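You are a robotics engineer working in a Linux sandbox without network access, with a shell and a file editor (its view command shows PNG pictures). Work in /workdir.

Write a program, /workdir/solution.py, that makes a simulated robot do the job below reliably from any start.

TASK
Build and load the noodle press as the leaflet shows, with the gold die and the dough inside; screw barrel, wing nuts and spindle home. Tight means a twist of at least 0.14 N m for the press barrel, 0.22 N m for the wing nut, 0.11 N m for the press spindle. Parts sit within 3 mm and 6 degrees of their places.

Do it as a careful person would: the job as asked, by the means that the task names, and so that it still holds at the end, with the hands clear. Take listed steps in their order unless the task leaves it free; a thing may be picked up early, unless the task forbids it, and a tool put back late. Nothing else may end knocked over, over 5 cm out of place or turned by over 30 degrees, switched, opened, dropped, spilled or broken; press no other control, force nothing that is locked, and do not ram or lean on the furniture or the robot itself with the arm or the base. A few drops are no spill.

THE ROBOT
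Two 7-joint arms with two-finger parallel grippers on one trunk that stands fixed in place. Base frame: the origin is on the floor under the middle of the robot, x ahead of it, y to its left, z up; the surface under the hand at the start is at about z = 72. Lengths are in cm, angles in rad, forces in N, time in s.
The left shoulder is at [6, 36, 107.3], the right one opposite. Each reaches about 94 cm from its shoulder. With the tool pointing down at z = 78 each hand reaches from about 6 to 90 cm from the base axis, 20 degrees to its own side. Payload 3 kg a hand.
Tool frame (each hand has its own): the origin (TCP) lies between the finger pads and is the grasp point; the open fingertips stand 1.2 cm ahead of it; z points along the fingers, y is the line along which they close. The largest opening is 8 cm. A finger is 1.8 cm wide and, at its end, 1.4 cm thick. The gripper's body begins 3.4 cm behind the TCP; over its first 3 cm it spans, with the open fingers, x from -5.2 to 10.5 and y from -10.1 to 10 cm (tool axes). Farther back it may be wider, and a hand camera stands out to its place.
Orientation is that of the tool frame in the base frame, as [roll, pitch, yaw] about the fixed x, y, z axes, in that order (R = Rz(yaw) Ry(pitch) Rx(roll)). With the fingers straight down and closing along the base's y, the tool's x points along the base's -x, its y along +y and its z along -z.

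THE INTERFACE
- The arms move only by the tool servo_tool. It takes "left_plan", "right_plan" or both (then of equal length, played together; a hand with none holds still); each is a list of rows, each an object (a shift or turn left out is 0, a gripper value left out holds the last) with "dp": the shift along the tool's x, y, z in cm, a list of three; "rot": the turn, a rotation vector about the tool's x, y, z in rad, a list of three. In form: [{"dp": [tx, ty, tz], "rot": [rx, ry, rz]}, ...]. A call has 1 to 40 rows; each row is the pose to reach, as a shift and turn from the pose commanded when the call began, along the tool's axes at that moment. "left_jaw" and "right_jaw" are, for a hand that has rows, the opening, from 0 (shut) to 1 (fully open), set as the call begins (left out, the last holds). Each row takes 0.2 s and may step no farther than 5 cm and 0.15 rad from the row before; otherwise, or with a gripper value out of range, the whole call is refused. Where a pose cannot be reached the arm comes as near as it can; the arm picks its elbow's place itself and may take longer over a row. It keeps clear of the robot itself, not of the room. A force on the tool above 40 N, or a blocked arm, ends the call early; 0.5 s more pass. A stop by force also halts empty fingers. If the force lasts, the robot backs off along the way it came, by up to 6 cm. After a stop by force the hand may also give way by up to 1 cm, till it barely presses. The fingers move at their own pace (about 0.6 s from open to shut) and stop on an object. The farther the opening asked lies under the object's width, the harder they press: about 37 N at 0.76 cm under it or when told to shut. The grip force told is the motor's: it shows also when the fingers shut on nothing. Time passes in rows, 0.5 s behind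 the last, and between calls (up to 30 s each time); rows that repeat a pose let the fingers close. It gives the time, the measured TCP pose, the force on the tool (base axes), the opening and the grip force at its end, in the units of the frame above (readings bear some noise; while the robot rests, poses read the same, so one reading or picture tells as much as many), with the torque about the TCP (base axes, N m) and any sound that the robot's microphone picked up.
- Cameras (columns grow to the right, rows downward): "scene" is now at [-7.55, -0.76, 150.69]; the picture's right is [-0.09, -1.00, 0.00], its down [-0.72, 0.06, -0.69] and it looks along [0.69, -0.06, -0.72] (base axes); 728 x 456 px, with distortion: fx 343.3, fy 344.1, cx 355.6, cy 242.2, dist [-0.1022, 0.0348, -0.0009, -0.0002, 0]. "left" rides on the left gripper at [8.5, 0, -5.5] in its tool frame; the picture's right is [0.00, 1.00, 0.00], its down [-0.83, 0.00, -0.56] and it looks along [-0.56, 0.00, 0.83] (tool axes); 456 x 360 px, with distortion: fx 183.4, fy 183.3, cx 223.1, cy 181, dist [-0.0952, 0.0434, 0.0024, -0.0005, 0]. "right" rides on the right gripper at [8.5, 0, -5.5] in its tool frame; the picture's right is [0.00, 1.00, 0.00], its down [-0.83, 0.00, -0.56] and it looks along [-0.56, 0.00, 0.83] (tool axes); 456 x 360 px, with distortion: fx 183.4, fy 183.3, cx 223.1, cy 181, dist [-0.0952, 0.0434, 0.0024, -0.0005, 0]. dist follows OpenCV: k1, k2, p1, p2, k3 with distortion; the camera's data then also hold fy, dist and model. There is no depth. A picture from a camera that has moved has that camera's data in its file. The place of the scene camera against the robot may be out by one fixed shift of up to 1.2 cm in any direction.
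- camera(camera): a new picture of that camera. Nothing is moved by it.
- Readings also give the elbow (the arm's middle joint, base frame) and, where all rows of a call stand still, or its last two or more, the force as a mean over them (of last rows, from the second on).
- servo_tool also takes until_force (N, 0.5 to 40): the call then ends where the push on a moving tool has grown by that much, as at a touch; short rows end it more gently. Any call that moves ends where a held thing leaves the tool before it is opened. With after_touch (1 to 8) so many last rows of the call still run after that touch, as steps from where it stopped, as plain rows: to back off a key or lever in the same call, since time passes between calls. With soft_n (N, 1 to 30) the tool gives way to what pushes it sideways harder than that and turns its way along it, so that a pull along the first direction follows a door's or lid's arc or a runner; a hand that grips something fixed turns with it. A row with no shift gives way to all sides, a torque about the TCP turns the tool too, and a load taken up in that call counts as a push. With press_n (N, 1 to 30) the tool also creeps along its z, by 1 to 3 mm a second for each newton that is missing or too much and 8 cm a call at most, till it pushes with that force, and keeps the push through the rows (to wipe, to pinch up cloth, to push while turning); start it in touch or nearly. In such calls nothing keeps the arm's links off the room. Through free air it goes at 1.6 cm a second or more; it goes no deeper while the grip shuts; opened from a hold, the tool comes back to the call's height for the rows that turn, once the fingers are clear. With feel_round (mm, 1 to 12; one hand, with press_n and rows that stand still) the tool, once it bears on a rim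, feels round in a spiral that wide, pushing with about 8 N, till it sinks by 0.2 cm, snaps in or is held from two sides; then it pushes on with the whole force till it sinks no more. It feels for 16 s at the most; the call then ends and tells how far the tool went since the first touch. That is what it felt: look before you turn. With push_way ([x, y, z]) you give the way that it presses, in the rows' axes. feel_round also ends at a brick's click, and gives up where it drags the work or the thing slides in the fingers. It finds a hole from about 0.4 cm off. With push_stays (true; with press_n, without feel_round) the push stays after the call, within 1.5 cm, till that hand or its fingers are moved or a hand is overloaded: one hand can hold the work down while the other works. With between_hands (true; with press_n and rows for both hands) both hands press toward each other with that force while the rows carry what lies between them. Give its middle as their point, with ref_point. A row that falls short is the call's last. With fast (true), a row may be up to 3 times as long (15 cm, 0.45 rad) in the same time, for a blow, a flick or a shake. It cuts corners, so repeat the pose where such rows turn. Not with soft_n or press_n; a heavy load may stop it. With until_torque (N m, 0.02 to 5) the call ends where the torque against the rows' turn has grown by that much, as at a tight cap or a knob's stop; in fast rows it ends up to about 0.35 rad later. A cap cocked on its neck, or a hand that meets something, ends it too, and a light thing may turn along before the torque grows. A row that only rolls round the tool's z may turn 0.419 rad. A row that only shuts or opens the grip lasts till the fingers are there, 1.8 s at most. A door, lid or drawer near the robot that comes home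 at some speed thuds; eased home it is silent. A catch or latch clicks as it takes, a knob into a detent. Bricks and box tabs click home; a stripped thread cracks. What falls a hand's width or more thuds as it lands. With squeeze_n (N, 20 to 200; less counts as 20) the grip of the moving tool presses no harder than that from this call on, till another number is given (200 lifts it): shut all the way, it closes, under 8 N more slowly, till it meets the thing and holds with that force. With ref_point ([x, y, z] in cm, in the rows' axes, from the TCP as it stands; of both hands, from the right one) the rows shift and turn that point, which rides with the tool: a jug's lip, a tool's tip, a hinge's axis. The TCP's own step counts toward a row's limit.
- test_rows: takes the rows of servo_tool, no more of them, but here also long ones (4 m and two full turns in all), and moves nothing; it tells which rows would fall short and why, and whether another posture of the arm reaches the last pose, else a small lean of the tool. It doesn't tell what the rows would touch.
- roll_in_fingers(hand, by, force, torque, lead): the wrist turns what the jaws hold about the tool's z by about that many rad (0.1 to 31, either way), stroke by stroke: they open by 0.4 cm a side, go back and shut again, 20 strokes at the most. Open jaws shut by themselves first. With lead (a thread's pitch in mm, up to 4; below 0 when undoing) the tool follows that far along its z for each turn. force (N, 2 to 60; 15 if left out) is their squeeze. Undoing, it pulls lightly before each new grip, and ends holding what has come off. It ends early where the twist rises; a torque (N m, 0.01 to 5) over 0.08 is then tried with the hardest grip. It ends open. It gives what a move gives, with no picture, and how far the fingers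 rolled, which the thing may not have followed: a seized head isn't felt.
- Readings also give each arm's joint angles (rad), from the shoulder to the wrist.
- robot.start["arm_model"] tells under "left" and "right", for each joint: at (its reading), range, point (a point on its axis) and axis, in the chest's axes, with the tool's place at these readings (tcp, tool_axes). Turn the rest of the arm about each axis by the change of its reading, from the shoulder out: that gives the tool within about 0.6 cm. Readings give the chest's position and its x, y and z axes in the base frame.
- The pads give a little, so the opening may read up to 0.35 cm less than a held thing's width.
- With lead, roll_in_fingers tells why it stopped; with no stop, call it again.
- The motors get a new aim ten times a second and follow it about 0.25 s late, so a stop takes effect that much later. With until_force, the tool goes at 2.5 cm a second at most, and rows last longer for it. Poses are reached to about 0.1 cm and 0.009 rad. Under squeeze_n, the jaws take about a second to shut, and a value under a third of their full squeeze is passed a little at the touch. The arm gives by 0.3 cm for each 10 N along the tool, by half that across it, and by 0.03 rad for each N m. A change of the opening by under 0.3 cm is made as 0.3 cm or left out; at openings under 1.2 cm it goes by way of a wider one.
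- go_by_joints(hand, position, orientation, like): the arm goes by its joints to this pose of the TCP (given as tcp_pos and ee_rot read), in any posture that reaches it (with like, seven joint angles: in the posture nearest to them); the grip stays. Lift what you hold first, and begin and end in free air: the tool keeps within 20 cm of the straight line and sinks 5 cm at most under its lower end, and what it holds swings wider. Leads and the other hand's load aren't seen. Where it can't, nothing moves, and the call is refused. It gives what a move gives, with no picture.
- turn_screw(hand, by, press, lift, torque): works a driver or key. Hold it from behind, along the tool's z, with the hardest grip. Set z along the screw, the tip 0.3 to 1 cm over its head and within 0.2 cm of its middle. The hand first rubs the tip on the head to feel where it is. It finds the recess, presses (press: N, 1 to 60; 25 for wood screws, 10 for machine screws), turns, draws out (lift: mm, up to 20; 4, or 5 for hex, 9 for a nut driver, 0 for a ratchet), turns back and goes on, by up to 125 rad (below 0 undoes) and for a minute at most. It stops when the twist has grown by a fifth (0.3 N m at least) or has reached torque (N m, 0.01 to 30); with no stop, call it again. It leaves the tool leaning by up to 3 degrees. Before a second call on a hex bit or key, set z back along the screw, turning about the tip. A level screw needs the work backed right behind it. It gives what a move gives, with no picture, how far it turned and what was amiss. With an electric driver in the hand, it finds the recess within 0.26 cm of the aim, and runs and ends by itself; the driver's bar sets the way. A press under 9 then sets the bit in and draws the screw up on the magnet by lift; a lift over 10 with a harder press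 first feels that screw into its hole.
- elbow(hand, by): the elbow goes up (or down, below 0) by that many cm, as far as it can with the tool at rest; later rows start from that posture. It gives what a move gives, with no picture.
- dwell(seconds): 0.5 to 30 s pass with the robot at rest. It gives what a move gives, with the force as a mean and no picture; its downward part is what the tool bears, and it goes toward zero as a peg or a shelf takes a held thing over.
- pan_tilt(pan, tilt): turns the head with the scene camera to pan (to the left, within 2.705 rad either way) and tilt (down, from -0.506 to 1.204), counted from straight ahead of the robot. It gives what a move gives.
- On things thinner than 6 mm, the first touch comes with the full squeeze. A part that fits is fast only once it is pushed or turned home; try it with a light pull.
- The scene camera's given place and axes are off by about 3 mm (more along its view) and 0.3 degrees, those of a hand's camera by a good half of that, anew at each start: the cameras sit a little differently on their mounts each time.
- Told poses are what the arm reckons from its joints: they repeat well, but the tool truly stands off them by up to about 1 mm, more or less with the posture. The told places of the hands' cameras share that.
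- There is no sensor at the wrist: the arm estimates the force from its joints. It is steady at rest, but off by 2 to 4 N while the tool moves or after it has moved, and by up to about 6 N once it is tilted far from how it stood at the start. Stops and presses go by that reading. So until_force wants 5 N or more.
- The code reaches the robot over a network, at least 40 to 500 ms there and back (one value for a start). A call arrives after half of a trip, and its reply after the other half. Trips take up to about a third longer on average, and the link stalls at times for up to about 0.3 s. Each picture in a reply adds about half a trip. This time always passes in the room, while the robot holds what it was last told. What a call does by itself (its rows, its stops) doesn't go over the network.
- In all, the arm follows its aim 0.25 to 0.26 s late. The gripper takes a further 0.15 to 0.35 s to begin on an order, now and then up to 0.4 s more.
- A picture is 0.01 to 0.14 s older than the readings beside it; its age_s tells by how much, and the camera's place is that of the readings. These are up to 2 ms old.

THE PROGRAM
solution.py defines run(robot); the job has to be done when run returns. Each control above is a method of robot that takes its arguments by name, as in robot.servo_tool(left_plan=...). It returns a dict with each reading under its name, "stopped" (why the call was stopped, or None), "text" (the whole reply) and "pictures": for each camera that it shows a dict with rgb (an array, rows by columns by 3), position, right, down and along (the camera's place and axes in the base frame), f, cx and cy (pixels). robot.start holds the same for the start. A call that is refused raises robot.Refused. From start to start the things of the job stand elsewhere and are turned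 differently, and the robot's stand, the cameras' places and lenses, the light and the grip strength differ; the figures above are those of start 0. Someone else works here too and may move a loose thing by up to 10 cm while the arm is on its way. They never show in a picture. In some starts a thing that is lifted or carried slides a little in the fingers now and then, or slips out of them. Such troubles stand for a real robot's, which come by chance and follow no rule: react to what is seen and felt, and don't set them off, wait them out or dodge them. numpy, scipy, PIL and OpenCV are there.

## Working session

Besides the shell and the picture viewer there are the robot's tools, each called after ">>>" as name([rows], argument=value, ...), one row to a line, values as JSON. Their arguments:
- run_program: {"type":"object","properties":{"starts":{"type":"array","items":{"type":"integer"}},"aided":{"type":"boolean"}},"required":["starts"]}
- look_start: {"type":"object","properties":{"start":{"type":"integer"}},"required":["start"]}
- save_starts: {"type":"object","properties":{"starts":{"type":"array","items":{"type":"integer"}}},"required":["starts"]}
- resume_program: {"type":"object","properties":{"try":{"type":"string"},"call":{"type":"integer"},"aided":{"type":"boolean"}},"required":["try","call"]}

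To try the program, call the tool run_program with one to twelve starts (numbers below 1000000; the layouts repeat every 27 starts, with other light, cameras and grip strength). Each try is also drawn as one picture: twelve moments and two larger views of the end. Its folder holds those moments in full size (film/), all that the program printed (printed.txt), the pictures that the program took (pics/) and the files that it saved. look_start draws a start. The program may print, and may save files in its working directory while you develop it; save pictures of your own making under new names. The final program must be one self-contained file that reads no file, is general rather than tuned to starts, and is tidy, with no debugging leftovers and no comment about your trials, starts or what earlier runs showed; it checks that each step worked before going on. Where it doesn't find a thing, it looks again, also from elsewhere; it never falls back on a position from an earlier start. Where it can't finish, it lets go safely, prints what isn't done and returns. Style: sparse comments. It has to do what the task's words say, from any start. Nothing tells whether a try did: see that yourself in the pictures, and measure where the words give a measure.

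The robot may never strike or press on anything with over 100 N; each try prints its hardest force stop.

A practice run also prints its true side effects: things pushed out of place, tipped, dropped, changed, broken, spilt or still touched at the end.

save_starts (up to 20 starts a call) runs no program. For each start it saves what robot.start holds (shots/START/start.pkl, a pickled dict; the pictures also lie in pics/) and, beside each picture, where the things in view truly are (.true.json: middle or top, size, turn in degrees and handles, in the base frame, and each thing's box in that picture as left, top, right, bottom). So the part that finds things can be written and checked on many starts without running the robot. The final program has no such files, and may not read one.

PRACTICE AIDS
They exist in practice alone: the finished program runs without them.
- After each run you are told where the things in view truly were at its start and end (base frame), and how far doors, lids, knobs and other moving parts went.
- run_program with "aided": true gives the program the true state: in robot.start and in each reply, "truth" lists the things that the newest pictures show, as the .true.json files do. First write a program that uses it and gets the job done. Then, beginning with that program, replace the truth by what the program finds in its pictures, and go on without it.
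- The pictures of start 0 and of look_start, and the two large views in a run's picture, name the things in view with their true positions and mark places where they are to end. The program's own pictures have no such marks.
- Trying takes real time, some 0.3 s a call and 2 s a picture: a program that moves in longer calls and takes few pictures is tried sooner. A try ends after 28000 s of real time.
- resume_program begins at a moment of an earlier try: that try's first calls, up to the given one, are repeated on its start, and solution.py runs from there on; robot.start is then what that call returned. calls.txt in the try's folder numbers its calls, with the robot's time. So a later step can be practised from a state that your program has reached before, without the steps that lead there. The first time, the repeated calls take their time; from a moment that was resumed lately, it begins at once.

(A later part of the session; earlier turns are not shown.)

>>> run_program(starts=[81,86,92,85,88,105,83,102,82,96,100,89], aided=true)

```text
start 81: the program ran to its end; ended at 1217 s after 523 calls; force stops 0; side effects: none; picture: runs/052_start81/film.png
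truly, at the start (base frame, cm): press bridge middle [82.0, 23.5, 74.6], turned -90.0 degrees; round-hole die middle [87.2, 12.5, 73.1], turned -177.0 degrees; noodle cup middle [61.1, 2.1, 74.4], turned -32.0 degrees; noodle dough roll middle [86.0, -14.4, 74.2], turned -19.0 degrees; piston middle [75.1, -12.4, 74.1], turned 2.0 degrees; press yoke middle [73.0, 23.5, 74.4], turned -90.0 degrees; press barrel middle [66.0, -30.7, 75.4], turned 126.0 degrees; wing nut middle [64.9, 14.4, 73.4], turned -23.0 degrees; wing nut middle [56.5, 16.1, 72.8], turned 147.0 degrees; press spindle middle [88.5, -29.5, 73.9], turned 52.0 degrees; ribbon die middle [64.0, 27.0, 73.1], turned -90.0 degrees; noodle press kit board middle [73.0, 2.0, 73.7], turned -90.0 degrees; press stand middle [77.5, 2.0, 81.7], turned -90.0 degrees
truly, at the end (base frame, cm): press bridge middle [75.1, 1.9, 80.0], turned -105.0 degrees; noodle cup middle [75.0, 1.7, 75.4], turned -47.0 degrees; piston middle [75.1, 1.9, 85.9], turned 16.0 degrees; press yoke middle [75.1, 1.9, 88.8], turned -104.0 degrees; press barrel middle [75.1, 1.9, 83.1], turned 179.0 degrees; wing nut middle [76.8, 8.7, 90.4], turned 43.0 degrees; wing nut middle [73.3, -4.9, 90.4], turned -21.0 degrees; press spindle middle [75.1, 1.9, 90.6], turned 16.0 degrees; pasta roller crank middle [26.9, -74.9, 88.2], turned to -0.0 degrees (shut 0.0, open 360.0); ribbon die middle [64.0, 27.0, 73.1], turned -90.0 degrees; table drawer twelve middle [21.7, -70.3, 67.1], slid to 0.0 (shut 0.0, open 27.0)
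truly, parts that move: pasta roller crank turns from 0 (shut) to 360 (open) degrees: -0 at the start, -0 to -0 on the way, -0 at the end; table drawer twelve slides from 0 (shut) to 270 (open) mm: 0 at the start, 0 to 0 on the way, 0 at the end
die: the die slipped in the fingers
The press is built and loaded.
end at 1216 s

start 86: the program ran to its end; ended at 1157 s after 498 calls; force stops 1, the hardest at 40 N; side effects: none; picture: runs/052_start86/film.png
truly, at the start (base frame, cm): press bridge middle [82.0, 13.5, 74.6], turned -90.0 degrees; round-hole die middle [87.3, 13.6, 73.1], turned 145.0 degrees; noodle cup middle [88.7, -12.7, 74.3], turned 14.0 degrees; noodle dough roll middle [60.7, -10.9, 74.2], turned 42.0 degrees; piston middle [69.0, -23.5, 74.1], turned 93.0 degrees; press yoke middle [63.2, 10.2, 73.7], turned -19.0 degrees; press barrel middle [59.7, -1.4, 75.5], turned -128.0 degrees; wing nut middle [66.6, -0.2, 73.4], turned 65.0 degrees; wing nut middle [76.1, 14.7, 73.4], turned 86.0 degrees; press spindle middle [84.8, -45.1, 73.9], turned -65.0 degrees; ribbon die middle [64.0, 17.0, 73.1], turned -90.0 degrees; noodle press kit board middle [73.0, -8.0, 73.7], turned -90.0 degrees; press stand middle [77.5, -8.0, 81.7], turned -90.0 degrees; teal class t-shirt middle [90.3, 48.4, 75.2], its own corners (two of the hem, then the upper outer ends) [[82.4, 48.0, 72.1], [89.6, 48.8, 72.1], [95.2, 38.6, 72.1], [84.8, 56.1, 72.1]], the middle of its top edge [98.7, 46.2, 72.5], 21% lying open
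truly, at the end (base frame, cm): press bridge middle [76.2, -9.8, 80.0], turned 81.0 degrees; noodle cup middle [76.1, -9.9, 75.4], turned -156.0 degrees; piston middle [76.2, -9.8, 85.9], turned 96.0 degrees; press yoke middle [76.2, -9.8, 88.8], turned 81.0 degrees; press barrel middle [76.2, -9.8, 83.1], turned 7.0 degrees; wing nut middle [77.3, -2.8, 90.4], turned -172.0 degrees; wing nut middle [75.1, -16.7, 90.4], turned -176.0 degrees; press spindle middle [76.2, -9.8, 90.6], turned -13.0 degrees; pasta roller crank middle [26.9, -84.9, 88.2], turned to -0.0 degrees (shut 0.0, open 360.0)
truly, parts that move: pasta roller crank turns from 0 (shut) to 360 (open) degrees: -0 at the start, -0 to -0 on the way, -0 at the end
The press is built and loaded.
end at 1157 s

start 92: the program ran to its end; ended at 1279 s after 543 calls; force stops 0; side effects: none; picture: runs/052_start92/film.png
truly, at the start (base frame, cm): press bridge middle [82.0, 18.5, 74.6], turned -90.0 degrees; round-hole die middle [86.9, 3.6, 73.1], turned 170.0 degrees; noodle cup middle [70.6, -30.3, 74.4], turned 71.0 degrees; noodle dough roll middle [58.3, -23.2, 74.2], turned -2.0 degrees; piston middle [75.5, -20.8, 74.1], turned 13.0 degrees; press yoke middle [73.0, 18.5, 74.4], turned -90.0 degrees; press barrel middle [89.1, -14.6, 75.3], turned -90.0 degrees; wing nut middle [69.3, 11.4, 73.4], turned -89.0 degrees; wing nut middle [81.9, -19.7, 73.4], turned -173.0 degrees; press spindle middle [69.3, -22.7, 74.5], turned 87.0 degrees; ribbon die middle [64.0, 22.0, 73.1], turned -90.0 degrees; press stand middle [77.5, -3.0, 81.7], turned -90.0 degrees; noodle press kit board middle [73.0, -3.0, 73.7], turned -90.0 degrees
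truly, at the end (base frame, cm): press bridge middle [73.7, -4.1, 80.0], turned 81.0 degrees; noodle cup middle [73.7, -4.0, 75.4], turned -82.0 degrees; piston middle [73.7, -4.1, 85.9], turned 7.0 degrees; press yoke middle [73.7, -4.1, 88.8], turned -98.0 degrees; press barrel middle [73.7, -4.1, 83.1], turned 90.0 degrees; wing nut middle [74.7, 2.9, 90.4], turned -159.0 degrees; wing nut middle [72.8, -11.0, 90.4], turned -179.0 degrees; press spindle middle [73.7, -4.1, 90.6], turned 18.0 degrees; pasta roller crank middle [26.9, -79.9, 88.2], turned to -0.0 degrees (shut 0.0, open 360.0)
truly, parts that move: pasta roller crank turns from 0 (shut) to 360 (open) degrees: -0 at the start, -0 to -0 on the way, -0 at the end
nut: the fingers did not close on the nut as planned
The press is built and loaded.
end at 1278 s

start 85: the program ran to its end; ended at 2548 s after 1115 calls; force stops 0; side effects: noodle yoke on the floor; picture: runs/052_start85/film.png
truly, at the start (base frame, cm): press bridge middle [82.0, 13.5, 74.6], turned -90.0 degrees; round-hole die middle [62.4, 0.1, 73.1], turned 101.0 degrees; noodle cup middle [70.8, -41.3, 74.2], turned -74.0 degrees; noodle dough roll middle [73.1, -31.5, 74.2], turned 106.0 degrees; piston middle [56.9, -26.1, 73.8], turned 178.0 degrees; press yoke middle [65.8, 5.4, 73.2], turned -87.0 degrees; press barrel middle [89.0, -11.6, 75.4], turned 101.0 degrees; wing nut middle [87.3, -4.2, 73.4], turned 174.0 degrees; wing nut middle [59.9, -16.1, 73.4], turned -155.0 degrees; press spindle middle [61.8, -8.7, 74.5], turned -58.0 degrees; ribbon die middle [64.0, 17.0, 73.1], turned -90.0 degrees; press stand middle [77.5, -8.0, 81.7], turned -90.0 degrees; noodle press kit board middle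 [73.0, -8.0, 73.7], turned -90.0 degrees
truly, at the end (base frame, cm): press bridge middle [74.6, -4.7, 80.0], turned -112.0 degrees; noodle cup middle [74.6, -4.8, 75.4], turned 141.0 degrees; piston middle [74.6, -4.7, 85.9], turned -178.0 degrees; press yoke middle [39.7, 9.9, 0.6], turned -161.0 degrees; press barrel middle [74.6, -4.7, 83.1], turned -49.0 degrees; wing nut middle [60.4, -37.2, 73.4], turned -17.0 degrees; wing nut middle [60.2, -16.0, 73.4], turned -155.0 degrees; press spindle middle [68.9, -15.8, 74.0], turned -124.0 degrees
preparation: the nut slipped in the fingers
yoke: the yoke was not found
yoke: the yoke was not found
yoke: the yoke was not found
yoke: the yoke was not found
yoke: the yoke was not found
yoke: the yoke was not found
yoke: the yoke was not found
yoke: the yoke was not found
yoke: the yoke was not found
yoke: the yoke was not found
yoke: the yoke was not found
yoke: the yoke was not found
yoke: the yoke was not found
Not done: yoke, nut, nut, spindle
end at 2547 s

start 88: the program ran to its end; ended at 1239 s after 628 calls; force stops 0; side effects: none; picture: runs/052_start88/film.png
truly, at the start (base frame, cm): press bridge middle [82.0, 13.5, 74.6], turned -90.0 degrees; round-hole die middle [62.7, -3.7, 73.1], turned 148.0 degrees; noodle cup middle [63.5, -40.7, 74.3], turned 12.0 degrees; noodle dough roll middle [58.5, -31.3, 74.2], turned -34.0 degrees; piston middle [56.6, -19.7, 73.8], turned -100.0 degrees; press yoke middle [65.3, 4.1, 73.2], turned 101.0 degrees; press barrel middle [84.8, -24.1, 75.5], turned 6.0 degrees; wing nut middle [89.7, -9.3, 72.8], turned -167.0 degrees; wing nut middle [56.5, 8.1, 72.8], turned 170.0 degrees; press spindle middle [75.6, -37.4, 74.5],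 turned 77.0 degrees; ribbon die middle [64.0, 17.0, 73.1], turned -90.0 degrees; noodle press kit board middle [73.0, -8.0, 73.7], turned -90.0 degrees; press stand middle [77.5, -8.0, 81.7], turned -90.0 degrees
truly, at the end (base frame, cm): press bridge middle [73.7, -8.3, 80.0], turned -108.0 degrees; round-hole die middle [73.7, -8.4, 80.7], turned 137.0 degrees; noodle cup middle [73.8, -8.4, 75.4], turned 152.0 degrees; noodle dough roll middle [73.6, -8.2, 82.8], turned -12.0 degrees; piston middle [73.7, -8.3, 85.9], turned -84.0 degrees; press yoke middle [73.8, -8.3, 88.8], turned 72.0 degrees; press barrel middle [73.7, -8.3, 83.1], turned 70.0 degrees; wing nut middle [75.8, -1.6, 90.4], turned -178.0 degrees; wing nut middle [71.6, -15.0, 90.4], turned 170.0 degrees; press spindle middle [73.8, -8.3, 90.6], turned 55.0 degrees; pasta roller crank middle [26.9, -84.9, 88.2], turned to -0.0 degrees (shut 0.0, open 360.0)
truly, parts that move: pasta roller crank turns from 0 (shut) to 360 (open) degrees: -0 at the start, -0 to -0 on the way, -0 at the end
The press is built and loaded.
end at 1239 s

start 105: the program ran to its end; ended at 1457 s after 602 calls; force stops 0; side effects: none; picture: runs/052_start105/film.png
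truly, at the start (base frame, cm): press bridge middle [82.0, 13.5, 74.6], turned -90.0 degrees; round-hole die middle [70.4, 11.4, 73.1], turned 1.0 degrees; noodle cup middle [64.6, -39.4, 74.4], turned 80.0 degrees; noodle dough roll middle [60.7, -8.4, 74.2], turned -20.0 degrees; piston middle [71.2, -39.7, 74.1], turned 101.0 degrees; press yoke middle [63.0, 11.1, 73.2], turned 46.0 degrees; press barrel middle [72.8, -26.1, 75.5], turned -76.0 degrees; wing nut middle [86.1, -7.9, 73.4], turned 78.0 degrees; wing nut middle [62.5, -16.3, 73.4], turned -152.0 degrees; press spindle middle [82.1, -43.0, 73.5], turned 126.0 degrees; ribbon die middle [63.9, 17.1, 73.1], turned -90.0 degrees; noodle press kit board middle [73.0, -8.0, 73.7], turned -90.0 degrees; press stand middle [77.5, -8.0, 81.7], turned -90.0 degrees
truly, at the end (base frame, cm): press bridge middle [74.7, -9.1, 80.0], turned 81.0 degrees; round-hole die middle [74.8, -9.1, 80.7], turned 109.0 degrees; noodle cup middle [74.7, -9.2, 75.4], turned -75.0 degrees; noodle dough roll middle [74.6, -9.0, 82.8], turned -14.0 degrees; piston middle [74.7, -9.1, 85.9], turned 119.0 degrees; press yoke middle [74.8, -9.0, 88.8], turned 82.0 degrees; press barrel middle [74.7, -9.1, 83.1], turned 120.0 degrees; wing nut middle [75.7, -2.1, 90.4], turned 3.0 degrees; wing nut middle [73.7, -16.0, 90.4], turned 171.0 degrees; press spindle middle [74.8, -9.0, 90.6], turned 33.0 degrees; pasta roller crank middle [26.9, -84.9, 88.2], turned to -0.0 degrees (shut 0.0, open 360.0)
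truly, parts that move: pasta roller crank turns from 0 (shut) to 360 (open) degrees: -0 at the start, -0 to -0 on the way, -0 at the end
preparation: the fingers did not close on the nut as planned
nut: the nut slipped in the fingers
The press is built and loaded.
end at 1457 s

start 83: the program ran to its end; ended at 1144 s after 528 calls; force stops 0; side effects: none; picture: runs/052_start83/film.png
truly, at the start (base frame, cm): press bridge middle [64.5, 14.8, 74.4], turned -97.0 degrees; round-hole die middle [64.0, 14.0, 73.1], turned -90.0 degrees; noodle cup middle [85.4, -34.6, 74.4], turned 100.0 degrees; noodle dough roll middle [56.6, -29.9, 73.9], turned -96.0 degrees; piston middle [57.1, -16.5, 73.9], turned 149.0 degrees; press yoke middle [80.0, 17.7, 74.4], turned -92.0 degrees; press barrel middle [74.5, -31.8, 75.5], turned -108.0 degrees; wing nut middle [63.3, -1.1, 73.4], turned -176.0 degrees; wing nut middle [86.9, -9.3, 73.4], turned -165.0 degrees; press spindle middle [91.2, -16.2, 73.4], turned -34.0 degrees; ribbon die middle [64.0, 22.0, 73.1], turned -90.0 degrees; noodle press kit board middle [73.0, -3.0, 73.7], turned -90.0 degrees; press stand middle [77.5, -3.0, 81.7], turned -90.0 degrees
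truly, at the end (base frame, cm): press bridge middle [75.4, -3.7, 80.0], turned 85.0 degrees; noodle cup middle [75.3, -3.6, 75.4], turned -98.0 degrees; piston middle [75.4, -3.7, 85.9], turned 139.0 degrees; press yoke middle [75.4, -3.7, 88.8], turned -95.0 degrees; press barrel middle [75.4, -3.7, 83.1], turned 71.0 degrees; wing nut middle [76.0, 3.3, 90.4], turned 48.0 degrees; wing nut middle [74.8, -10.6, 90.4], turned 170.0 degrees; press spindle middle [75.4, -3.7, 90.6], turned -48.0 degrees; pasta roller crank middle [26.9, -79.9, 88.2], turned to -0.0 degrees (shut 0.0, open 360.0)
truly, parts that move: pasta roller crank turns from 0 (shut) to 360 (open) degrees: -0 at the start, -0 to -0 on the way, -0 at the end
dough: the dough is not in the fingers as it was taken
The press is built and loaded.
end at 1143 s

start 102: the program ran to its end; ended at 1093 s after 539 calls; force stops 0; side effects: none; picture: runs/052_start102/film.png
truly, at the start (base frame, cm): press bridge middle [82.0, 18.5, 74.6], turned -90.0 degrees; round-hole die middle [66.5, 13.2, 73.1], turned 6.0 degrees; noodle cup middle [79.3, -18.4, 74.4], turned -55.0 degrees; noodle dough roll middle [67.2, -14.3, 74.2], turned 110.0 degrees; piston middle [89.3, -32.8, 73.8], turned -178.0 degrees; press yoke middle [73.0, 18.5, 74.4], turned -90.0 degrees; press barrel middle [65.5, -7.2, 75.5], turned -137.0 degrees; wing nut middle [64.3, 7.8, 73.4], turned -1.0 degrees; wing nut middle [62.6, -15.1, 73.4], turned 97.0 degrees; press spindle middle [87.2, -7.1, 74.5], turned -88.0 degrees; ribbon die middle [64.0, 22.0, 73.1], turned -90.0 degrees; press stand middle [77.5, -3.0, 81.7], turned -90.0 degrees; noodle press kit board middle [73.0, -3.0, 73.7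], turned -90.0 degrees
truly, at the end (base frame, cm): press bridge middle [75.4, -5.3, 80.0], turned 69.0 degrees; noodle cup middle [75.3, -5.3, 75.4], turned 179.0 degrees; piston middle [75.4, -5.3, 85.9], turned -174.0 degrees; press yoke middle [75.4, -5.2, 88.8], turned -111.0 degrees; press barrel middle [75.4, -5.3, 83.2], turned 35.0 degrees; wing nut middle [77.8, 1.3, 90.4], turned 53.0 degrees; wing nut middle [72.9, -11.8, 90.4], turned 174.0 degrees; press spindle middle [75.4, -5.2, 90.6], turned 91.0 degrees; pasta roller crank middle [26.9, -79.9, 88.2], turned to -0.0 degrees (shut 0.0, open 360.0)
truly, parts that move: pasta roller crank turns from 0 (shut) to 360 (open) degrees: -0 at the start, -0 to -0 on the way, -0 at the end
preparation: the spindle slipped in the fingers
The press is built and loaded.
end at 1093 s

start 82: the program ran to its end; ended at 1034 s after 499 calls; force stops 0; side effects: none; picture: runs/052_start82/film.png
truly, at the start (base frame, cm): press bridge middle [82.0, 18.5, 74.6], turned -90.0 degrees; round-hole die middle [66.6, 6.4, 73.1], turned 66.0 degrees; noodle cup middle [59.2, -29.9, 74.4], turned 147.0 degrees; noodle dough roll middle [56.1, -14.4, 73.6], turned -68.0 degrees; piston middle [58.8, -8.0, 74.1], turned -18.0 degrees; press yoke middle [64.4, 17.5, 73.8], turned -130.0 degrees; press barrel middle [86.7, -35.8, 75.3], turned 136.0 degrees; wing nut middle [88.9, 6.3, 72.8], turned -2.0 degrees; wing nut middle [68.1, -7.5, 73.4], turned -172.0 degrees; press spindle middle [72.4, -33.4, 74.5], turned 154.0 degrees; ribbon die middle [63.2, 22.8, 73.1], turned -92.0 degrees; noodle press kit board middle [73.0, -3.0, 73.7], turned -90.0 degrees; press stand middle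 [77.5, -3.0, 81.7], turned -90.0 degrees
truly, at the end (base frame, cm): press bridge middle [77.1, -5.2, 80.0], turned -90.0 degrees; noodle cup middle [77.2, -5.1, 75.4], turned 162.0 degrees; piston middle [77.1, -5.3, 85.9], turned -13.0 degrees; press yoke middle [77.2, -5.3, 88.8], turned -89.0 degrees; press barrel middle [77.1, -5.2, 83.1], turned 180.0 degrees; wing nut middle [77.3, -12.3, 90.4], turned -8.0 degrees; wing nut middle [77.0, 1.7, 90.4], turned 41.0 degrees; press spindle middle [77.2, -5.3, 90.6], turned 54.0 degrees; pasta roller crank middle [26.9, -79.9, 88.2], turned to -0.0 degrees (shut 0.0, open 360.0); ribbon die middle [63.2, 22.7, 73.1], turned -92.0 degrees
truly, parts that move: pasta roller crank turns from 0 (shut) to 360 (open) degrees: -0 at the start, -0 to -0 on the way, -0 at the end
The press is built and loaded.
end at 1033 s

start 96: the program ran to its end; ended at 1210 s after 558 calls; force stops 0; side effects: none; picture: runs/052_start96/film.png
truly, at the start (base frame, cm): press bridge middle [82.0, 18.5, 74.6], turned -90.0 degrees; round-hole die middle [64.0, 14.0, 73.1], turned -90.0 degrees; noodle cup middle [69.3, -37.1, 74.1], turned -113.0 degrees; noodle dough roll middle [72.1, -20.0, 74.2], turned 165.0 degrees; piston middle [83.9, -42.1, 73.5], turned -152.0 degrees; press yoke middle [65.7, 11.7, 74.0], turned -168.0 degrees; press barrel middle [84.1, -22.4, 75.5], turned -81.0 degrees; wing nut middle [65.2, 5.8, 73.4], turned -8.0 degrees; wing nut middle [78.1, -31.9, 73.4], turned -114.0 degrees; press spindle middle [87.9, -8.8, 74.5], turned -18.0 degrees; ribbon die middle [64.0, 22.0, 73.1], turned -90.0 degrees; press stand middle [77.5, -3.0, 81.7], turned -90.0 degrees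; noodle press kit board middle [73.0, -3.0, 73.7], turned -90.0 degrees
truly, at the end (base frame, cm): press bridge middle [74.9, -2.6, 80.0], turned -105.0 degrees; noodle cup middle [75.0, -2.5, 75.4], turned -40.0 degrees; piston middle [74.9, -2.6, 85.9], turned -131.0 degrees; press yoke middle [74.9, -2.7, 88.8], turned -104.0 degrees; press barrel middle [74.9, -2.6, 83.1], turned -65.0 degrees; wing nut middle [76.7, 4.2, 90.4], turned -142.0 degrees; wing nut middle [73.2, -9.4, 90.4], turned -172.0 degrees; press spindle middle [74.9, -2.7, 90.6], turned 17.0 degrees; pasta roller crank middle [26.9, -79.9, 88.2], turned to -0.0 degrees (shut 0.0, open 360.0)
truly, parts that move: pasta roller crank turns from 0 (shut) to 360 (open) degrees: -0 at the start, -0 to -0 on the way, -0 at the end
barrel: the barrel slipped in the fingers
barrel: the barrel is not tight
nut: the nut slipped in the fingers
The press is built and loaded.
end at 1209 s

start 100: the program ran to its end; ended at 1080 s after 508 calls; force stops 0; side effects: none; picture: runs/052_start100/film.png
truly, at the start (base frame, cm): press bridge middle [82.0, 18.5, 74.6], turned -90.0 degrees; round-hole die middle [67.3, -1.2, 73.1], turned -81.0 degrees; noodle cup middle [81.8, -23.5, 74.4], turned -14.0 degrees; noodle dough roll middle [70.1, -42.7, 73.6], turned -16.0 degrees; piston middle [65.3, -7.7, 74.1], turned 26.0 degrees; press yoke middle [73.0, 18.5, 74.4], turned -90.0 degrees; press barrel middle [80.4, -38.8, 74.9], turned 100.0 degrees; wing nut middle [89.8, 12.4, 72.8], turned -149.0 degrees; wing nut middle [86.7, -11.6, 73.4], turned 91.0 degrees; press spindle middle [62.9, -16.8, 74.5], turned -74.0 degrees; ribbon die middle [64.0, 22.0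, 73.1], turned -90.0 degrees; press stand middle [77.5, -3.0, 81.7], turned -90.0 degrees; noodle press kit board middle [73.0, -3.0, 73.7], turned -90.0 degrees
truly, at the end (base frame, cm): press bridge middle [76.4, -4.2, 80.0], turned 93.0 degrees; noodle cup middle [76.3, -4.3, 75.4], turned 165.0 degrees; piston middle [76.3, -4.2, 85.9], turned -15.0 degrees; press yoke middle [76.4, -4.1, 88.8], turned 93.0 degrees; press barrel middle [76.4, -4.2, 83.1], turned -56.0 degrees; wing nut middle [76.8, -11.2, 90.4], turned -171.0 degrees; wing nut middle [76.0, 2.8, 90.4], turned 52.0 degrees; press spindle middle [76.4, -4.1, 90.6], turned 51.0 degrees; pasta roller crank middle [26.9, -79.9, 88.2], turned to -0.0 degrees (shut 0.0, open 360.0)
truly, parts that move: pasta roller crank turns from 0 (shut) to 360 (open) degrees: -0 at the start, -0 to -0 on the way, -0 at the end
preparation: the nut slipped in the fingers
The press is built and loaded.
end at 1080 s

start 89: the program ran to its end; ended at 135 s after 155 calls; force stops 0; side effects: none; picture: runs/052_start89/film.png
truly, at the start (base frame, cm): press bridge middle [82.0, 23.5, 74.6], turned -90.0 degrees; round-hole die middle [73.2, 21.8, 73.1], turned 156.0 degrees; noodle cup middle [70.0, -26.5, 74.4], turned 54.0 degrees; noodle dough roll middle [85.0, -35.5, 73.6], turned -170.0 degrees; piston middle [62.4, -12.1, 74.1], turned -114.0 degrees; press yoke middle [89.7, 13.7, 72.9], turned 84.0 degrees; press barrel middle [61.0, -24.6, 75.5], turned -76.0 degrees; wing nut middle [69.6, 1.1, 73.4], turned -90.0 degrees; wing nut middle [74.6, -15.8, 73.4], turned -3.0 degrees; press spindle middle [85.4, -14.9, 74.5], turned -117.0 degrees; ribbon die middle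 [64.0, 27.0, 73.1], turned -90.0 degrees; press stand middle [77.5, 2.0, 81.7], turned -90.0 degrees; noodle press kit board middle [73.0, 2.0, 73.7], turned -90.0 degrees
truly, at the end (base frame, cm): press bridge middle [82.0, 23.5, 74.6], turned -90.0 degrees; round-hole die middle [73.2, 21.8, 73.1], turned 156.0 degrees; noodle cup middle [70.0, -26.5, 74.4], turned 54.0 degrees; noodle dough roll middle [85.0, -35.5, 73.6], turned -170.0 degrees; piston middle [62.4, -12.1, 74.1], turned -114.0 degrees; press yoke middle [89.7, 13.7, 72.9], turned 84.0 degrees; press barrel middle [61.0, -24.6, 75.5], turned -76.0 degrees; wing nut middle [69.6, 1.1, 73.4], turned -90.0 degrees; wing nut middle [74.6, -15.8, 73.4], turned -3.0 degrees; press spindle middle [85.4, -14.9, 74.5], turned -117.0 degrees; pasta roller crank middle [26.9, -74.9, 88.2], turned to -0.0 degrees (shut 0.0, open 360.0); ribbon die middle [64.0, 27.0, 73.1], turned -90.0 degrees; table drawer twelve middle [21.7, -70.3, 67.1], slid to 0.0 (shut 0.0, open 27.0)
truly, parts that move: pasta roller crank turns from 0 (shut) to 360 (open) degrees: -0 at the start, -0 to -0 on the way, -0 at the end; table drawer twelve slides from 0 (shut) to 270 (open) mm: 0 at the start, 0 to 0 on the way, 0 at the end
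preparation: the green board is not in sight
preparation: the green board is not in sight
preparation: the green board is not in sight
preparation: the green board is not in sight
preparation: the green board is not in sight
preparation: the green board is not in sight
preparation: the green board is not in sight
preparation: the green board is not in sight
preparation: the green board is not in sight
preparation: the green board is not in sight
preparation: the green board is not in sight
preparation: the green board is not in sight
preparation: the green board is not in sight
preparation: the green board is not in sight
preparation: the green board is not in sight
preparation: the green board is not in sight
Not done: cup, bridge, die, barrel, dough, piston, yoke, nut, nut, spindle
end at 134 s
```

```bash
cd /workdir && cat src/50_view.py && ls runs/052_start89/pics | head -30
```

```text
# ---------------------------------------------------------------- pictures

# log(R/G), log(G/B) and log brightness, and their spreads, once the board has been scaled to BOARD_RGB
BOARD_RGB = np.array([140, 160, 80])
TINTS = {
    'green': (-0.13, 0.62, 4.8, 0.03, 0.05, 0.35), 'wood': (0.21, 0.67, 4.85, 0.035, 0.055, 0.35),
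    'pale': (0.08, 0.43, 5.15, 0.04, 0.06, 0.22), 'steel': (0.04, 0.47, 4.7, 0.09, 0.15, 0.5),
    'black': (0.05, 0.3, 3.5, 0.1, 0.18, 0.35), 'red': (1.0, 0.45, 4.4, 0.33, 0.13, 0.4),
    'gold': (0.3, 1.2, 4.5, 0.11, 0.27, 0.45), 'blue': (-0.32, -0.06, 4.05, 0.17, 0.13, 0.35),
    'yellow': (0.16, 0.79, 5.0, 0.04, 0.06, 0.22), 'orange': (0.6, 1.25, 4.3, 0.09, 0.3, 0.3),
    'teal': (-0.58, 0.42, 4.6, 0.16, 0.06, 0.25)}
METAL = ('steel', 'pale', 'black')
LOOKS = {'board': ('green',), 'stand': ('pale',), 'bridge': ('red',), 'yoke': ('teal',), 'cup': ('blue',),
         'piston': ('orange',), 'die': ('gold',), 'spindle': ('black',), 'ribbon die': ('pale',), 'barrel': METAL,
         'dough': ('yellow',), 'nut': METAL, 'leaflet': METAL}
TONES = np.array([[0.33, 1, 0], [0.33, -1, 0.8], [0.33, 0, -0.8]], np.float32)
FAINT_EDGE = 3.5
PALM_SLOPE = 0.68
TABLE_TOP = np.clip(130 * level(np.arange(0, 2 * np.pi, 0.01)), [-90, -18.9, -0.6], [90, 80, -0.6])
# share: the part of the outline that the pictures bear out; sight: how much outline they show
Fit = namedtuple('Fit', 'thing share sight')


def lookup(image, uv):
    flat = uv.astype(np.float32).reshape(len(uv), -1, 2)
    return cv2.remap(image, flat, None, cv2.INTER_LINEAR).reshape(*uv.shape[:-1], -1)


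class Lens:
    """What has been learnt about a hand's camera: how it sits off its told place, and its colour gains."""

    def __init__(self):
        self.offset, self.gain, self.calibrated = np.zeros(3), np.ones(3), False


class View:
    def __init__(self, picture, tool_pose, opening, lens):
        self.picture, self.tool, self.lens = picture, tool_pose, lens
        self.axes = np.array([picture['right'], picture['down'], picture['along']], float)
        self.size = np.array([picture['rgb'].shape[1], int(picture['cy'] + PALM_SLOPE * picture['fy'])])
        self.fingers = [Thing('finger', tool_pose @ spin(a) @ pose([0, opening / 2, 0])) for a in (0, np.pi)]

    @property
    def eye(self):
        return self.picture['position'] + self.tool[:3, :3] @ self.lens.offset

    def smoothed(self, sigma):
        return cv2.GaussianBlur((self.picture['rgb'] * self.lens.gain).astype(np.float32), (0, 0), sigma)

    @cached_property
    def slopes(self):
        tones = self.smoothed(0.7) @ TONES
        return [cv2.Sobel(tones, cv2.CV_32F, dx, 1 - dx, scale=1 / 8) for dx in (1, 0)]

    @cached_property
    def grain(self):
        """The edges' direction as a doubled angle, weighted by how plain they are."""
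        gx, gy = self.slopes
        xx, yy, xy = dot(gx, gx), dot(gy, gy), dot(gx, gy)
        return cv2.GaussianBlur(np.dstack([xx - yy, 2 * xy]) / (xx + yy + FAINT_EDGE ** 2)[..., None], (0, 0), 0.8)

    def clutter(self, mask):
        """How much fine detail there is around each pixel; soft shadows have none."""
        fine, coarse = (np.log(self.smoothed(sigma).sum(-1) + 36) for sigma in (0.8, 1.8))
        detail = np.abs(fine - coarse) * cv2.erode(mask, np.ones((5, 5), np.uint8))
        return np.clip(50 * cv2.GaussianBlur(detail, (0, 0), 3) - 0.3, 0, 1)

    @cached_property
    def tints(self):
        r, g, b = np.moveaxis(np.log(self.smoothed(0.7) + 12), -1, 0)
        features = np.dstack([r - g, g - b, (r + g + b) / 3])
        odds = {name: (1 + dot(*[(features - np.float32(t[:3])) / np.float32(t[3:])] * 2) / 8) ** -5.5 / np.float32(np.prod(t[3:]))
                for name, t in TINTS.items()}
        total = sum(odds.values()) + 1e-3
        return {name: (odd / total).astype(np.float16) for name, odd in odds.items()}

    def likeness(self, kind):
        return sum(self.tints[name].astype(np.float32) for name in LOOKS[kind])

    def project(self, points):
        local = (points - self.eye) @ self.axes.T
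        depth = np.maximum(local[..., 2], 0.5)
        x, y = np.clip(local[..., 0] / depth, -3, 3), np.clip(local[..., 1] / depth, -3, 3)
        r2 = np.minimum(x * x + y * y, 4)
        k1, k2, p1, p2, k3 = self.picture['dist']
        radial = 1 + r2 * (k1 + r2 * (k2 + r2 * k3))
        u = (x * radial + 2 * p1 * x * y + p2 * (r2 + 2 * x * x)) * self.picture['f'] + self.picture['cx']
        v = (y * radial + 2 * p2 * x * y + p1 * (r2 + 2 * y * y)) * self.picture['fy'] + self.picture['cy']
        return np.stack([u, v], -1)

    def sees(self, points, things):
        uv = self.project(points)
        seen = ((uv > 4) & (uv < self.size - 5)).all(1) & ((points - self.eye) @ self.axes[2] > 2)
        rays = unit(points - self.eye)
        for thing in things:
            near = np.flatnonzero(seen & (norm(across(thing.p - self.eye, rays)) < thing.shape.radius + 0.2))
            if len(near) and thing.kind != 'board':
                local = carry(inv(thing.T), np.vstack([self.eye, points[near]]))
                for solid in thing.shape.solids:
                    seen[near] &= ~solid.hides(local[1:], local[0], 0.1)
        return seen

    def outline(self, thing):
        """Indexes of the thing's edge points that would show as edges."""
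        shape, eye = thing.shape, carry(inv(thing.T), self.eye[None])[0]
        rays = eye - shape.points
        front1, front2 = dot(shape.faces1, rays) > 0, dot(shape.faces2, rays) > 0
        index = np.flatnonzero((front1 != front2) | shape.sharp & front1)
        for solid in shape.solids:
            index = index[~solid.hides(shape.points[index], eye, -0.03)]
        return index

    def edges(self, thing, index):
        """The pixels of edge points, the edges' normals there and how much each counts."""
        shape, R = thing.shape, thing.T[:3, :3]
        points = carry(thing.T, shape.points[index])
        uv = self.project(points)
        along = (self.project(points + 0.02 * shape.tangents[index] @ R.T) - uv) / 0.02
        weights = np.minimum(norm(along) * shape.lengths[index] / 4, 1.5)
        if thing.kind == 'nut':  # its steep faces mirror the floor and hardly stand out from it
            faces = np.array([shape.faces1[index], shape.faces2[index]]) @ R.T
            weights *= 0.5 + np.max(faces[..., 2] * (dot(faces, self.eye - points) > 0), 0).clip(0, 0.5)
        return points, uv, unit(along[:, ::-1] * [-1, 1]), weights

    def crossings(self, uv, normals, reach):
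        """Offsets and strengths of the picture's edges along each normal."""
        steps = np.arange(-reach, reach + 1.0)
        gx, gy = (lookup(slope, uv[:, None] + steps[:, None] * normals[:, None]) for slope in self.slopes)
        nx, ny = normals.T[..., None, None]
        rise, skew = norm(gx * nx + gy * ny), norm(gy * nx - gx * ny)
        before, here, after = rise[:, :-2], rise[:, 1:-1], rise[:, 2:]
        peak = (here > before) & (here >= after)
        offsets = steps[1:-1] + 0.5 * (before - after) / np.minimum(before - 2 * here + after, -1e-6) * peak
        return offsets, peak * here ** 2 / (here ** 2 + 4 * skew[:, 1:-1] ** 2 + FAINT_EDGE ** 2)

    def paint(self, image, thing, solid, value):
        corners = carry(thing.T, solid.corners)
        corners = np.vstack([corners, (corners + np.roll(corners, 1, 0)) / 2])
        corners = corners[(corners - self.eye) @ self.axes[2] > 1]
        if len(corners) > 2:
            cv2.fillConvexPoly(image, cv2.convexHull(self.project(corners).round().astype(np.int32)), value)
        return image

    def uncovered(self, things):
        """A mask of the pixels that the known things and the gripper leave unexplained. Floors explain only their edges."""
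        mask = np.ones(self.picture['rgb'].shape[:2], np.uint8)
        mask[self.size[1]:] = 0
        for thing in [*things, *self.fingers]:
            shape = thing.shape
            for solid in shape.solids[thing.kind in FLOORS:]:
                self.paint(mask, thing, solid, 0)
            if thing.kind in FLOORS:
                ends = shape.points + np.multiply.outer([-0.5, 0.5], shape.tangents * shape.lengths[:, None])
                lines = self.project(carry(thing.T, ends[:, self.outline(thing)].swapaxes(0, 1)))
                cv2.polylines(mask, list(lines.round().astype(np.int32)), False, 0, 2)
        return cv2.erode(mask, np.ones((3, 3), np.uint8)).astype(np.float32)


def moved(T, step):
    return pose(T[:3, 3] + step[..., :3], turn(step[..., 3:]) @ T[:3, :3])


def fit(thing, views, world, slack, spreads=(0.3, 0.15, 0.06, 0.0), basis=np.eye(3), bare=False):
    """Draws the thing's edges onto those of the pictures. slack: how far it may be off, along and about the basis."""
    frame = np.kron(np.eye(2), basis) * slack
    start, total, share, sight = thing.T, np.zeros(6), 0.0, 0.0
    for spread in spreads:
        thing = Thing(thing.kind, moved(start, frame @ total))
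        nudged = moved(start, (total + 1e-3 * np.eye(6)) @ frame.T)
        sets = []
        for view in views:
            index = view.outline(thing)
            index = index[view.sees(carry(thing.T, thing.shape.points[index]), [] if bare else [*world, *view.fingers])]
            if len(index) > 3:
                points, uv, normals, weights = view.edges(thing, index)
                rates = dot(view.project(carry(nudged, thing.shape.points[index])) - uv, normals).T / 1e-3
                sigma = 0.8 + spread * view.picture['f'] / norm(points - view.eye).mean()
                sets.append((rates, weights, sigma, *view.crossings(uv, normals, int(2.5 * sigma) + 2)))
        step = np.zeros(6)
        for _ in range(5):
            normal, pull, borne, sight = np.eye(6), -total, 0.0, 0.0
            for rates, weights, sigma, offsets, strengths in sets:
                odds = strengths * np.exp(-0.5 * ((offsets - (rates @ step)[:, None]) / sigma) ** 2)
                trust = weights / (odds.sum(1) + 0.25) / (2 * sigma ** 2)
                normal += rates.T @ (rates * (trust * odds.sum(1))[:, None])
                pull = pull + rates.T @ (trust * dot(odds, offsets))
                borne, sight = borne + weights @ odds.max(1), sight + weights.sum()
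            step, share = np.linalg.solve(normal, pull), borne / max(sight, 1e-6)
        total = total + step
    return Fit(Thing(thing.kind, moved(start, frame @ total)), share, sight)


000_left.json
000_left.png
000_right.json
000_right.png
000_scene.json
000_scene.png
003_left.json
003_left.png
005_left.json
005_left.png
008_left.json
008_left.png
010_left.json
010_left.png
014_right.json
014_right.png
016_right.json
016_right.png
019_right.json
019_right.png
021_right.json
021_right.png
025_right.json
025_right.png
027_right.json
027_right.png
029_right.json
029_right.png
031_right.json
031_right.png
```

```bash
cd /workdir && grep -v 'stroke\|more screw\|again\|out of reach\|elbow\|held \|sweep' runs/052_start85/log.txt | cut -c1-190 | head -110
```

```text
  23 #18 v7 board board 0.87 [72.88 -8.07 72.6 ] t0 ERR [-0.12 -0.07 -1.1 ] t0
  23 #18 v7 survey bridge 1.06 [81.89 13.48 74.52] t0 y-89.9 ERR [-0.11 -0.02 -0.08] t0 y-90
  23 #18 v7 survey yoke 1.08 [65.7   5.31 73.22] t0 y-87.0 ERR [-0.1  -0.09  0.02] t0 y-87
  23 #18 v7 survey cup 1.01 [ 70.75 -41.37  74.25] t10 ERR [-0.05 -0.07  0.05] t10
  23 #18 v7 survey piston 0.91 [ 56.82 -26.17  73.94] t14 ERR [-0.08 -0.07  0.14] t16
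  23 #18 v7 survey die 1.01 [62.29  0.02 73.1 ] t0 ERR [-0.11 -0.08  0.  ] t0
  23 #18 v7 survey spindle 0.56 [61.68 -8.73 74.53] t90 ERR [-0.12 -0.03  0.03] t90 y-58
  23 #18 v7 survey ribbon die 1.11 [63.86 16.93 73.1 ] t0 ERR [-0.14 -0.07  0.  ] t0
  23 #18 v7 survey barrel 0.60 [ 88.79 -11.66  75.  ] t19 ERR [-0.21 -0.06 -0.4 ] t12
  23 #18 v7 survey dough 0.98 [ 73.04 -31.57  74.2 ] t0 ERR [-0.06 -0.07  0.  ] t0
  23 #18 v7 survey nut 0.67 [ 59.9  -16.17  73.42] t90 ERR [ 0.   -0.07  0.02] t90 y-155
  23 #18 v7 survey nut 0.51 [87.3  -4.23 73.35] t89 ERR [-0.   -0.03 -0.05] t90 y174
  57 #20 v8 stand stand 0.67 [77.5  -8.08 72.61] t0 y-90.0 ERR [-0.   -0.08] t0 y-90 238.94
  71 #24 v8 shift stand 1.30 [-0.3, 4.4, -10.3] [0.01 0.11 0.09] [-0.01 -6.    0.  ]
  81 #31 v10 stand stand 0.65 [ 77.22 -14.    72.7 ] t0 y-87.9 ERR [ 0.02 -0.1 ] t0 y-88 700.37
  87 #33 v11 look barrel 0.86 [ 89.12 -11.68  75.44] t11 ERR [ 0.12 -0.08  0.04] t12
  90 #35 v12 both barrel 0.83 [ 89.14 -11.7   75.59] t12 ERR [ 0.14 -0.1   0.19] t12 0.88 0.83
  90 #35 v12 move barrel 15.17 [ 89.14 -11.7   75.59] t12 right hold((0, 0, 0), 4.0, 'seat') [ 65.6  -21.13  77.8 ]
  99 #38 v12 grip barrel 4.00 22.30 [ 0.05 -0.03  0.06]
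 123 #47 v13 look dough 0.99 [ 73.19 -31.5   74.2 ] t0 ERR [0.09 0.   0.  ] t0
 126 #49 v14 both dough 0.95 [ 73.2  -31.52  74.2 ] t0 ERR [ 0.1  -0.02  0.  ] t0 0.99 0.92
 126 #49 v14 move dough 7.39 [ 73.2  -31.52  74.2 ] t0 right hold((0, 0, 0), 2.78, 'seat') [ 64.28 -10.98  74.95]
 142 #58 v14 pinch dough 2.95 2.92 0.90 0.60 0.00
 150 #63 v14 pinch dough 2.93 2.84 0.80 0.70 1.20
 150 #63 v14 grip dough 2.84 1.20 [-0.03  0.01 -0.01]
 166 #71 v16 look barrel 0.95 [ 65.47 -21.13  75.5 ] t0 ERR [ 0.07 -0.03  0.  ] t0
 169 #73 v17 both barrel 0.87 [ 65.49 -21.14  75.5 ] t0 ERR [ 0.09 -0.04  0.  ] t0 0.94 0.81
 169 #73 v17 move barrel 11.15 [ 65.49 -21.14  75.5 ] t0 right hold((0, 0, 0), 4.0, 'seat') [70.75 13.68 77.8 ]
 177 #76 v17 grip barrel 4.00 21.90 [-0.01  0.02  0.01]
 195 #83 v18 stand stand 0.70 [ 77.21 -14.    72.6 ] t0 y-87.8 ERR [ 0.01 -0.1 ] t0 y-88 237.48
 209 #87 v18 shift stand 1.26 [-1.0, -2.8, -8.5] [ 0.01 -0.21  0.21] [ -9.98 -10.02   0.  ]
 218 #93 v20 stand stand 0.66 [ 69.96 -24.85  72.66] t0 y-110.7 ERR [ 0.06 -0.05] t0 y-111 691.80
 224 #95 v21 look nut 0.81 [87.8  -4.25 73.42] t90 ERR [ 0.1  -0.05  0.02] t90 y174
 227 #97 v22 both nut 0.85 [87.79 -4.26 73.42] t90 ERR [ 0.09 -0.06  0.02] t90 y174 0.81 0.90
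 227 #97 v22 move nut 27.03 [87.79 -4.26 73.42] t90 right hold((0, 0, -0.25), 1.56, '') [ 60.19 -37.6   74.21]
 237 #100 v22 grip nut 1.98 22.10 [-0.01 -0.05 -0.02]
!! preparation: the nut slipped in the fingers
 245 #105 v23 lost nut 0.69 [86.57 -7.07 73.42] t90 ERR [0.07 0.03 0.02] t90 y-2 [np.float64(0.6939408218565049)]
 251 #108 v24 look nut 0.76 [86.53 -7.1  73.42] t90 ERR [0.03 0.   0.02] t90 y-2
 254 #110 v25 both nut 0.77 [86.52 -7.12 73.42] t90 ERR [ 0.02 -0.02  0.02] t90 y-2 0.75 0.78
 254 #110 v25 move nut 17.18 [86.52 -7.12 73.42] t90 right hold((0, 0, -0.25), 1.56, '') [ 60.55 -36.88  74.18]
 262 #113 v25 grip nut 1.48 22.00 [-0.02 -0.02 -0.  ]
 278 #120 v26 both nut 0.82 [ 60.4  -37.29  73.42] t90 ERR [ 0.1  -0.09  0.02] t90 y-17 0.82
 278 #120 v26 both yoke 0.00
 293 #124 v28 doubt yoke 0.83 [65.71  7.57 73.16] t0 y-87.1 ERR [-0.09  2.17 -0.04] t0 y-87
 300 #126 v29 drag yoke 0.70 [65.87  5.44 73.15] t0 y-87.1 ERR [ 0.07  0.04 -0.05] t0 y-87
 307 #129 v29 hook yoke -0.09 [0.4, 1.2, 3.3]
 309 #130 v29 hooked yoke -0.14 [64.72 11.39 75.52] [1.9, 2.6, 7.4]
 310 #131 v29 hooked yoke -0.19 [63.19 10.02 75.47] [1.2, 2.7, 7.4]
 312 #132 v29 hooked yoke -0.18 [61.66  8.73 75.48] [1.0, 3.2, 5.5]
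 314 #133 v29 hooked yoke -0.18 [60.13  7.4  75.48] [1.4, 1.7, 6.3]
 321 #138 v31 closely yoke 1.00 [63.92  1.88 73.18] t0 y-52.2 ERR [ 0.02 -0.02 -0.02] t0 y-52
 321 #138 v31 both yoke 0.00
 333 #142 v33 doubt yoke 1.01 [63.92  1.88 73.18] t0 y-52.2 ERR [ 0.02 -0.02 -0.02] t0 y-52
 344 #145 v34 drag yoke 0.88 [63.97  1.9  73.14] t0 y-52.1 ERR [ 0.07 -0.   -0.06] t0 y-52
 350 #147 v34 hook yoke -0.04 [-0.4, 0.4, 0.4]
 352 #148 v34 hooked yoke -0.07 [59.06  8.31 75.42] [1.9, -0.4, 7.4]
 354 #149 v34 hooked yoke -0.17 [57.26  9.27 75.32] [0.2, 0.1, 5.4]
 355 #150 v34 hooked yoke -0.57 [55.47 10.26 74.92] [2.4, -0.8, 3.6]
 357 #151 v34 hooked yoke -0.83 [53.7  11.27 74.66] [1.0, 0.0, 6.6]
 364 #156 v36 closely yoke 0.83 [58.21  6.25 73.09] t0 y-43.6 ERR [ 0.01  0.05 -0.11] t0 y-44
 364 #156 v36 both yoke 0.00
 377 #160 v38 doubt yoke 0.85 [58.16  6.24 73.14] t0 y-43.6 ERR [-0.04  0.04 -0.06] t0 y-44
 387 #163 v39 drag yoke 0.95 [58.27  6.22 73.2 ] t0 y-43.8 ERR [ 0.07  0.02 -0.  ] t0 y-44
 393 #165 v39 hook yoke -0.63 [-0.2, 0.9, 2.2]
 395 #166 v39 hooked yoke -0.94 [52.68  9.77 74.69] [0.8, 1.4, 3.0]
 396 #167 v39 hooked yoke -1.36 [51.28  8.29 74.27] [-1.4, -0.3, 4.7]
 398 #168 v39 hooked yoke -1.76 [49.82  6.95 73.87] [-0.6, 1.4, 1.9]
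 400 #169 v39 hooked yoke -2.41 [48.46  5.49 73.22] [0.7, 0.7, 1.8]
   > ['heard: thud, thud']
 407 #174 v41 closely yoke 0.00
 431 #191 v49 board board 0.87 [72.88 -8.09 72.6 ] t0 ERR [-0.12 -0.09 -1.1 ] t0
 431 #191 v49 stand stand 0.65 [ 69.9  -24.85  72.72] t0 y-110.7 ERR [-0.   -0.05] t0 y-111 1600.30
 431 #191 v49 survey yoke 0.35 [88.93 40.64 73.63] t0 y-30.9 ERR [49.23 30.74 73.03] t180 y-161
 465 #197 v51 closely yoke 0.23 [96.71 40.85 72.49] t0 y-122.5 ERR [57.01 30.95 71.89] t180 y-161
 472 #201 v53 closely yoke 0.23 [92.91 40.41 72.93] t0 y-38.0 ERR [53.21 30.51 72.33] t180 y-161
 479 #206 v55 closely yoke 0.25 [92.67 39.26 73.29] t0 y-23.6 ERR [52.97 29.36 72.69] t180 y-161
 485 #208 v56 look bridge 1.08 [81.98 13.41 74.56] t0 y-89.8 ERR [-0.02 -0.09 -0.04] t0 y-90
 488 #210 v57 both bridge 1.09 [81.99 13.43 74.61] t0 y-89.8 ERR [-0.01 -0.07  0.01] t0 y-90 1.08 1.10
 488 #210 v57 move bridge 64.91 [81.99 13.43 74.61] t0 y-89.8 left hold((-4.5, 0, 0), 5.8, '') [61.42  9.66 75.49]
 497 #213 v57 grip bridge 5.80 22.10 [-0.01 -0.02  0.02]
 523 #223 v58 look dough 0.77 [ 64.19 -10.94  74.2 ] t0 ERR [-0.01 -0.04  0.  ] t0
 525 #225 v59 both dough 0.67 [ 64.2  -10.94  74.2 ] t0 ERR [ 0.   -0.04  0.  ] t0 0.77 0.56
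 525 #225 v59 move dough 7.69 [ 64.2  -10.94  74.2 ] t0 right hold((0, 0, 0), 2.78, 'seat') [65.57  0.62 74.95]
 542 #234 v59 pinch dough 2.95 2.92 0.80 0.80 0.60
 542 #234 v59 grip dough 2.92 0.60 [-0.04 -0.06 -0.  ]
 557 #242 v61 stand stand 0.74 [ 69.96 -24.87  72.65] t0 y-110.6 ERR [ 0.06 -0.07] t0 y-111 208.71
 572 #246 v61 shift stand 1.30 [1.2, 4.5, -7.7] [0.02 0.15 0.21] [ 3.97 20.01  0.  ]
 582 #253 v63 stand stand 0.60 [74.66 -4.83 72.63] t0 y-104.9 ERR [-0.04 -0.03] t0 y-105 699.21
== cup at call 253
 591 #257 v64 look cup 1.02 [ 70.84 -41.25  74.37] t9 ERR [0.04 0.05 0.17] t10
 594 #259 v65 both cup 0.99 [ 70.85 -41.27  74.32] t9 ERR [0.05 0.03 0.12] t10 1.03 1.00
 594 #259 v65 move cup 1.30 [ 70.85 -41.27  74.32] t9 right hold((0, 0, 0), 5.5, 'seat') [ 70.81 -32.72  75.45]
 603 #262 v65 grip cup 5.72 21.90 [-0.04  0.04  0.03]
 617 #270 v66 look cup 1.01 [ 70.71 -32.87  74.4 ] t0 ERR [ 0.01 -0.17  0.  ] t0
 619 #272 v67 both cup 0.98 [ 70.73 -32.87  74.4 ] t0 ERR [ 0.03 -0.17  0.  ] t0 1.01 0.95
 619 #272 v67 move cup 0.75 [ 70.73 -32.87  74.4 ] t0 right hold((0, 0, 0), 5.5, 'seat') False
 627 #275 v67 grip cup 5.58 22.00 [ 0.02 -0.02 -0.03]
 637 #279 v68 stand stand 0.69 [74.66 -4.89 72.73] t0 y-104.7 ERR [-0.04 -0.09] t0 y-105 201.12
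 641 #281 v68 lower cup 0.07 [74.63 -4.94 75.47] t0 [0.1, 1.2, 1.0]
 644 #284 v69 stand stand 0.74 [74.69 -4.87 72.71] t0 y-104.6 ERR [-0.01 -0.07] t0 y-105 288.41
 644 #284 v69 seated cup 0.95 [74.66 -4.89 75.47] t1 ERR [ 0.06 -0.09  0.07] t0 [-0.03 -0.01  0.07]
== bridge at call 284
 650 #286 v70 look barrel 0.93 [70.75 13.66 75.5 ] t0 ERR [ 0.05 -0.04  0.  ] t0
 653 #288 v71 both barrel 0.87 [70.75 13.67 75.5 ] t0 ERR [ 0.05 -0.03  0.  ] t0 0.92 0.81
 653 #288 v71 move barrel 4.42 [70.75 13.67 75.5 ] t0 right hold((0, 0, 0), 4.0, 'seat') [ 68.2  -21.13  77.8 ]
 662 #291 v71 grip barrel 4.00 21.70 [-0.04 -0.01  0.05]
 678 #299 v72 look bridge 1.02 [60.38 13.56 73.94] t0 y-75.1 ERR [ 0.08 -0.04  0.04] t10 y105
 682 #301 v73 both bridge 0.99 [60.35 13.56 73.85] t10 y-75.1 ERR [ 0.05 -0.04 -0.05] t10 y105 1.04 0.97
 682 #301 v73 move bridge 8.50 [60.35 13.56 73.85] t10 y-75.1 right hold((0, 0, 0), 5.8, '') [ 76.03 -28.37  74.12]
```

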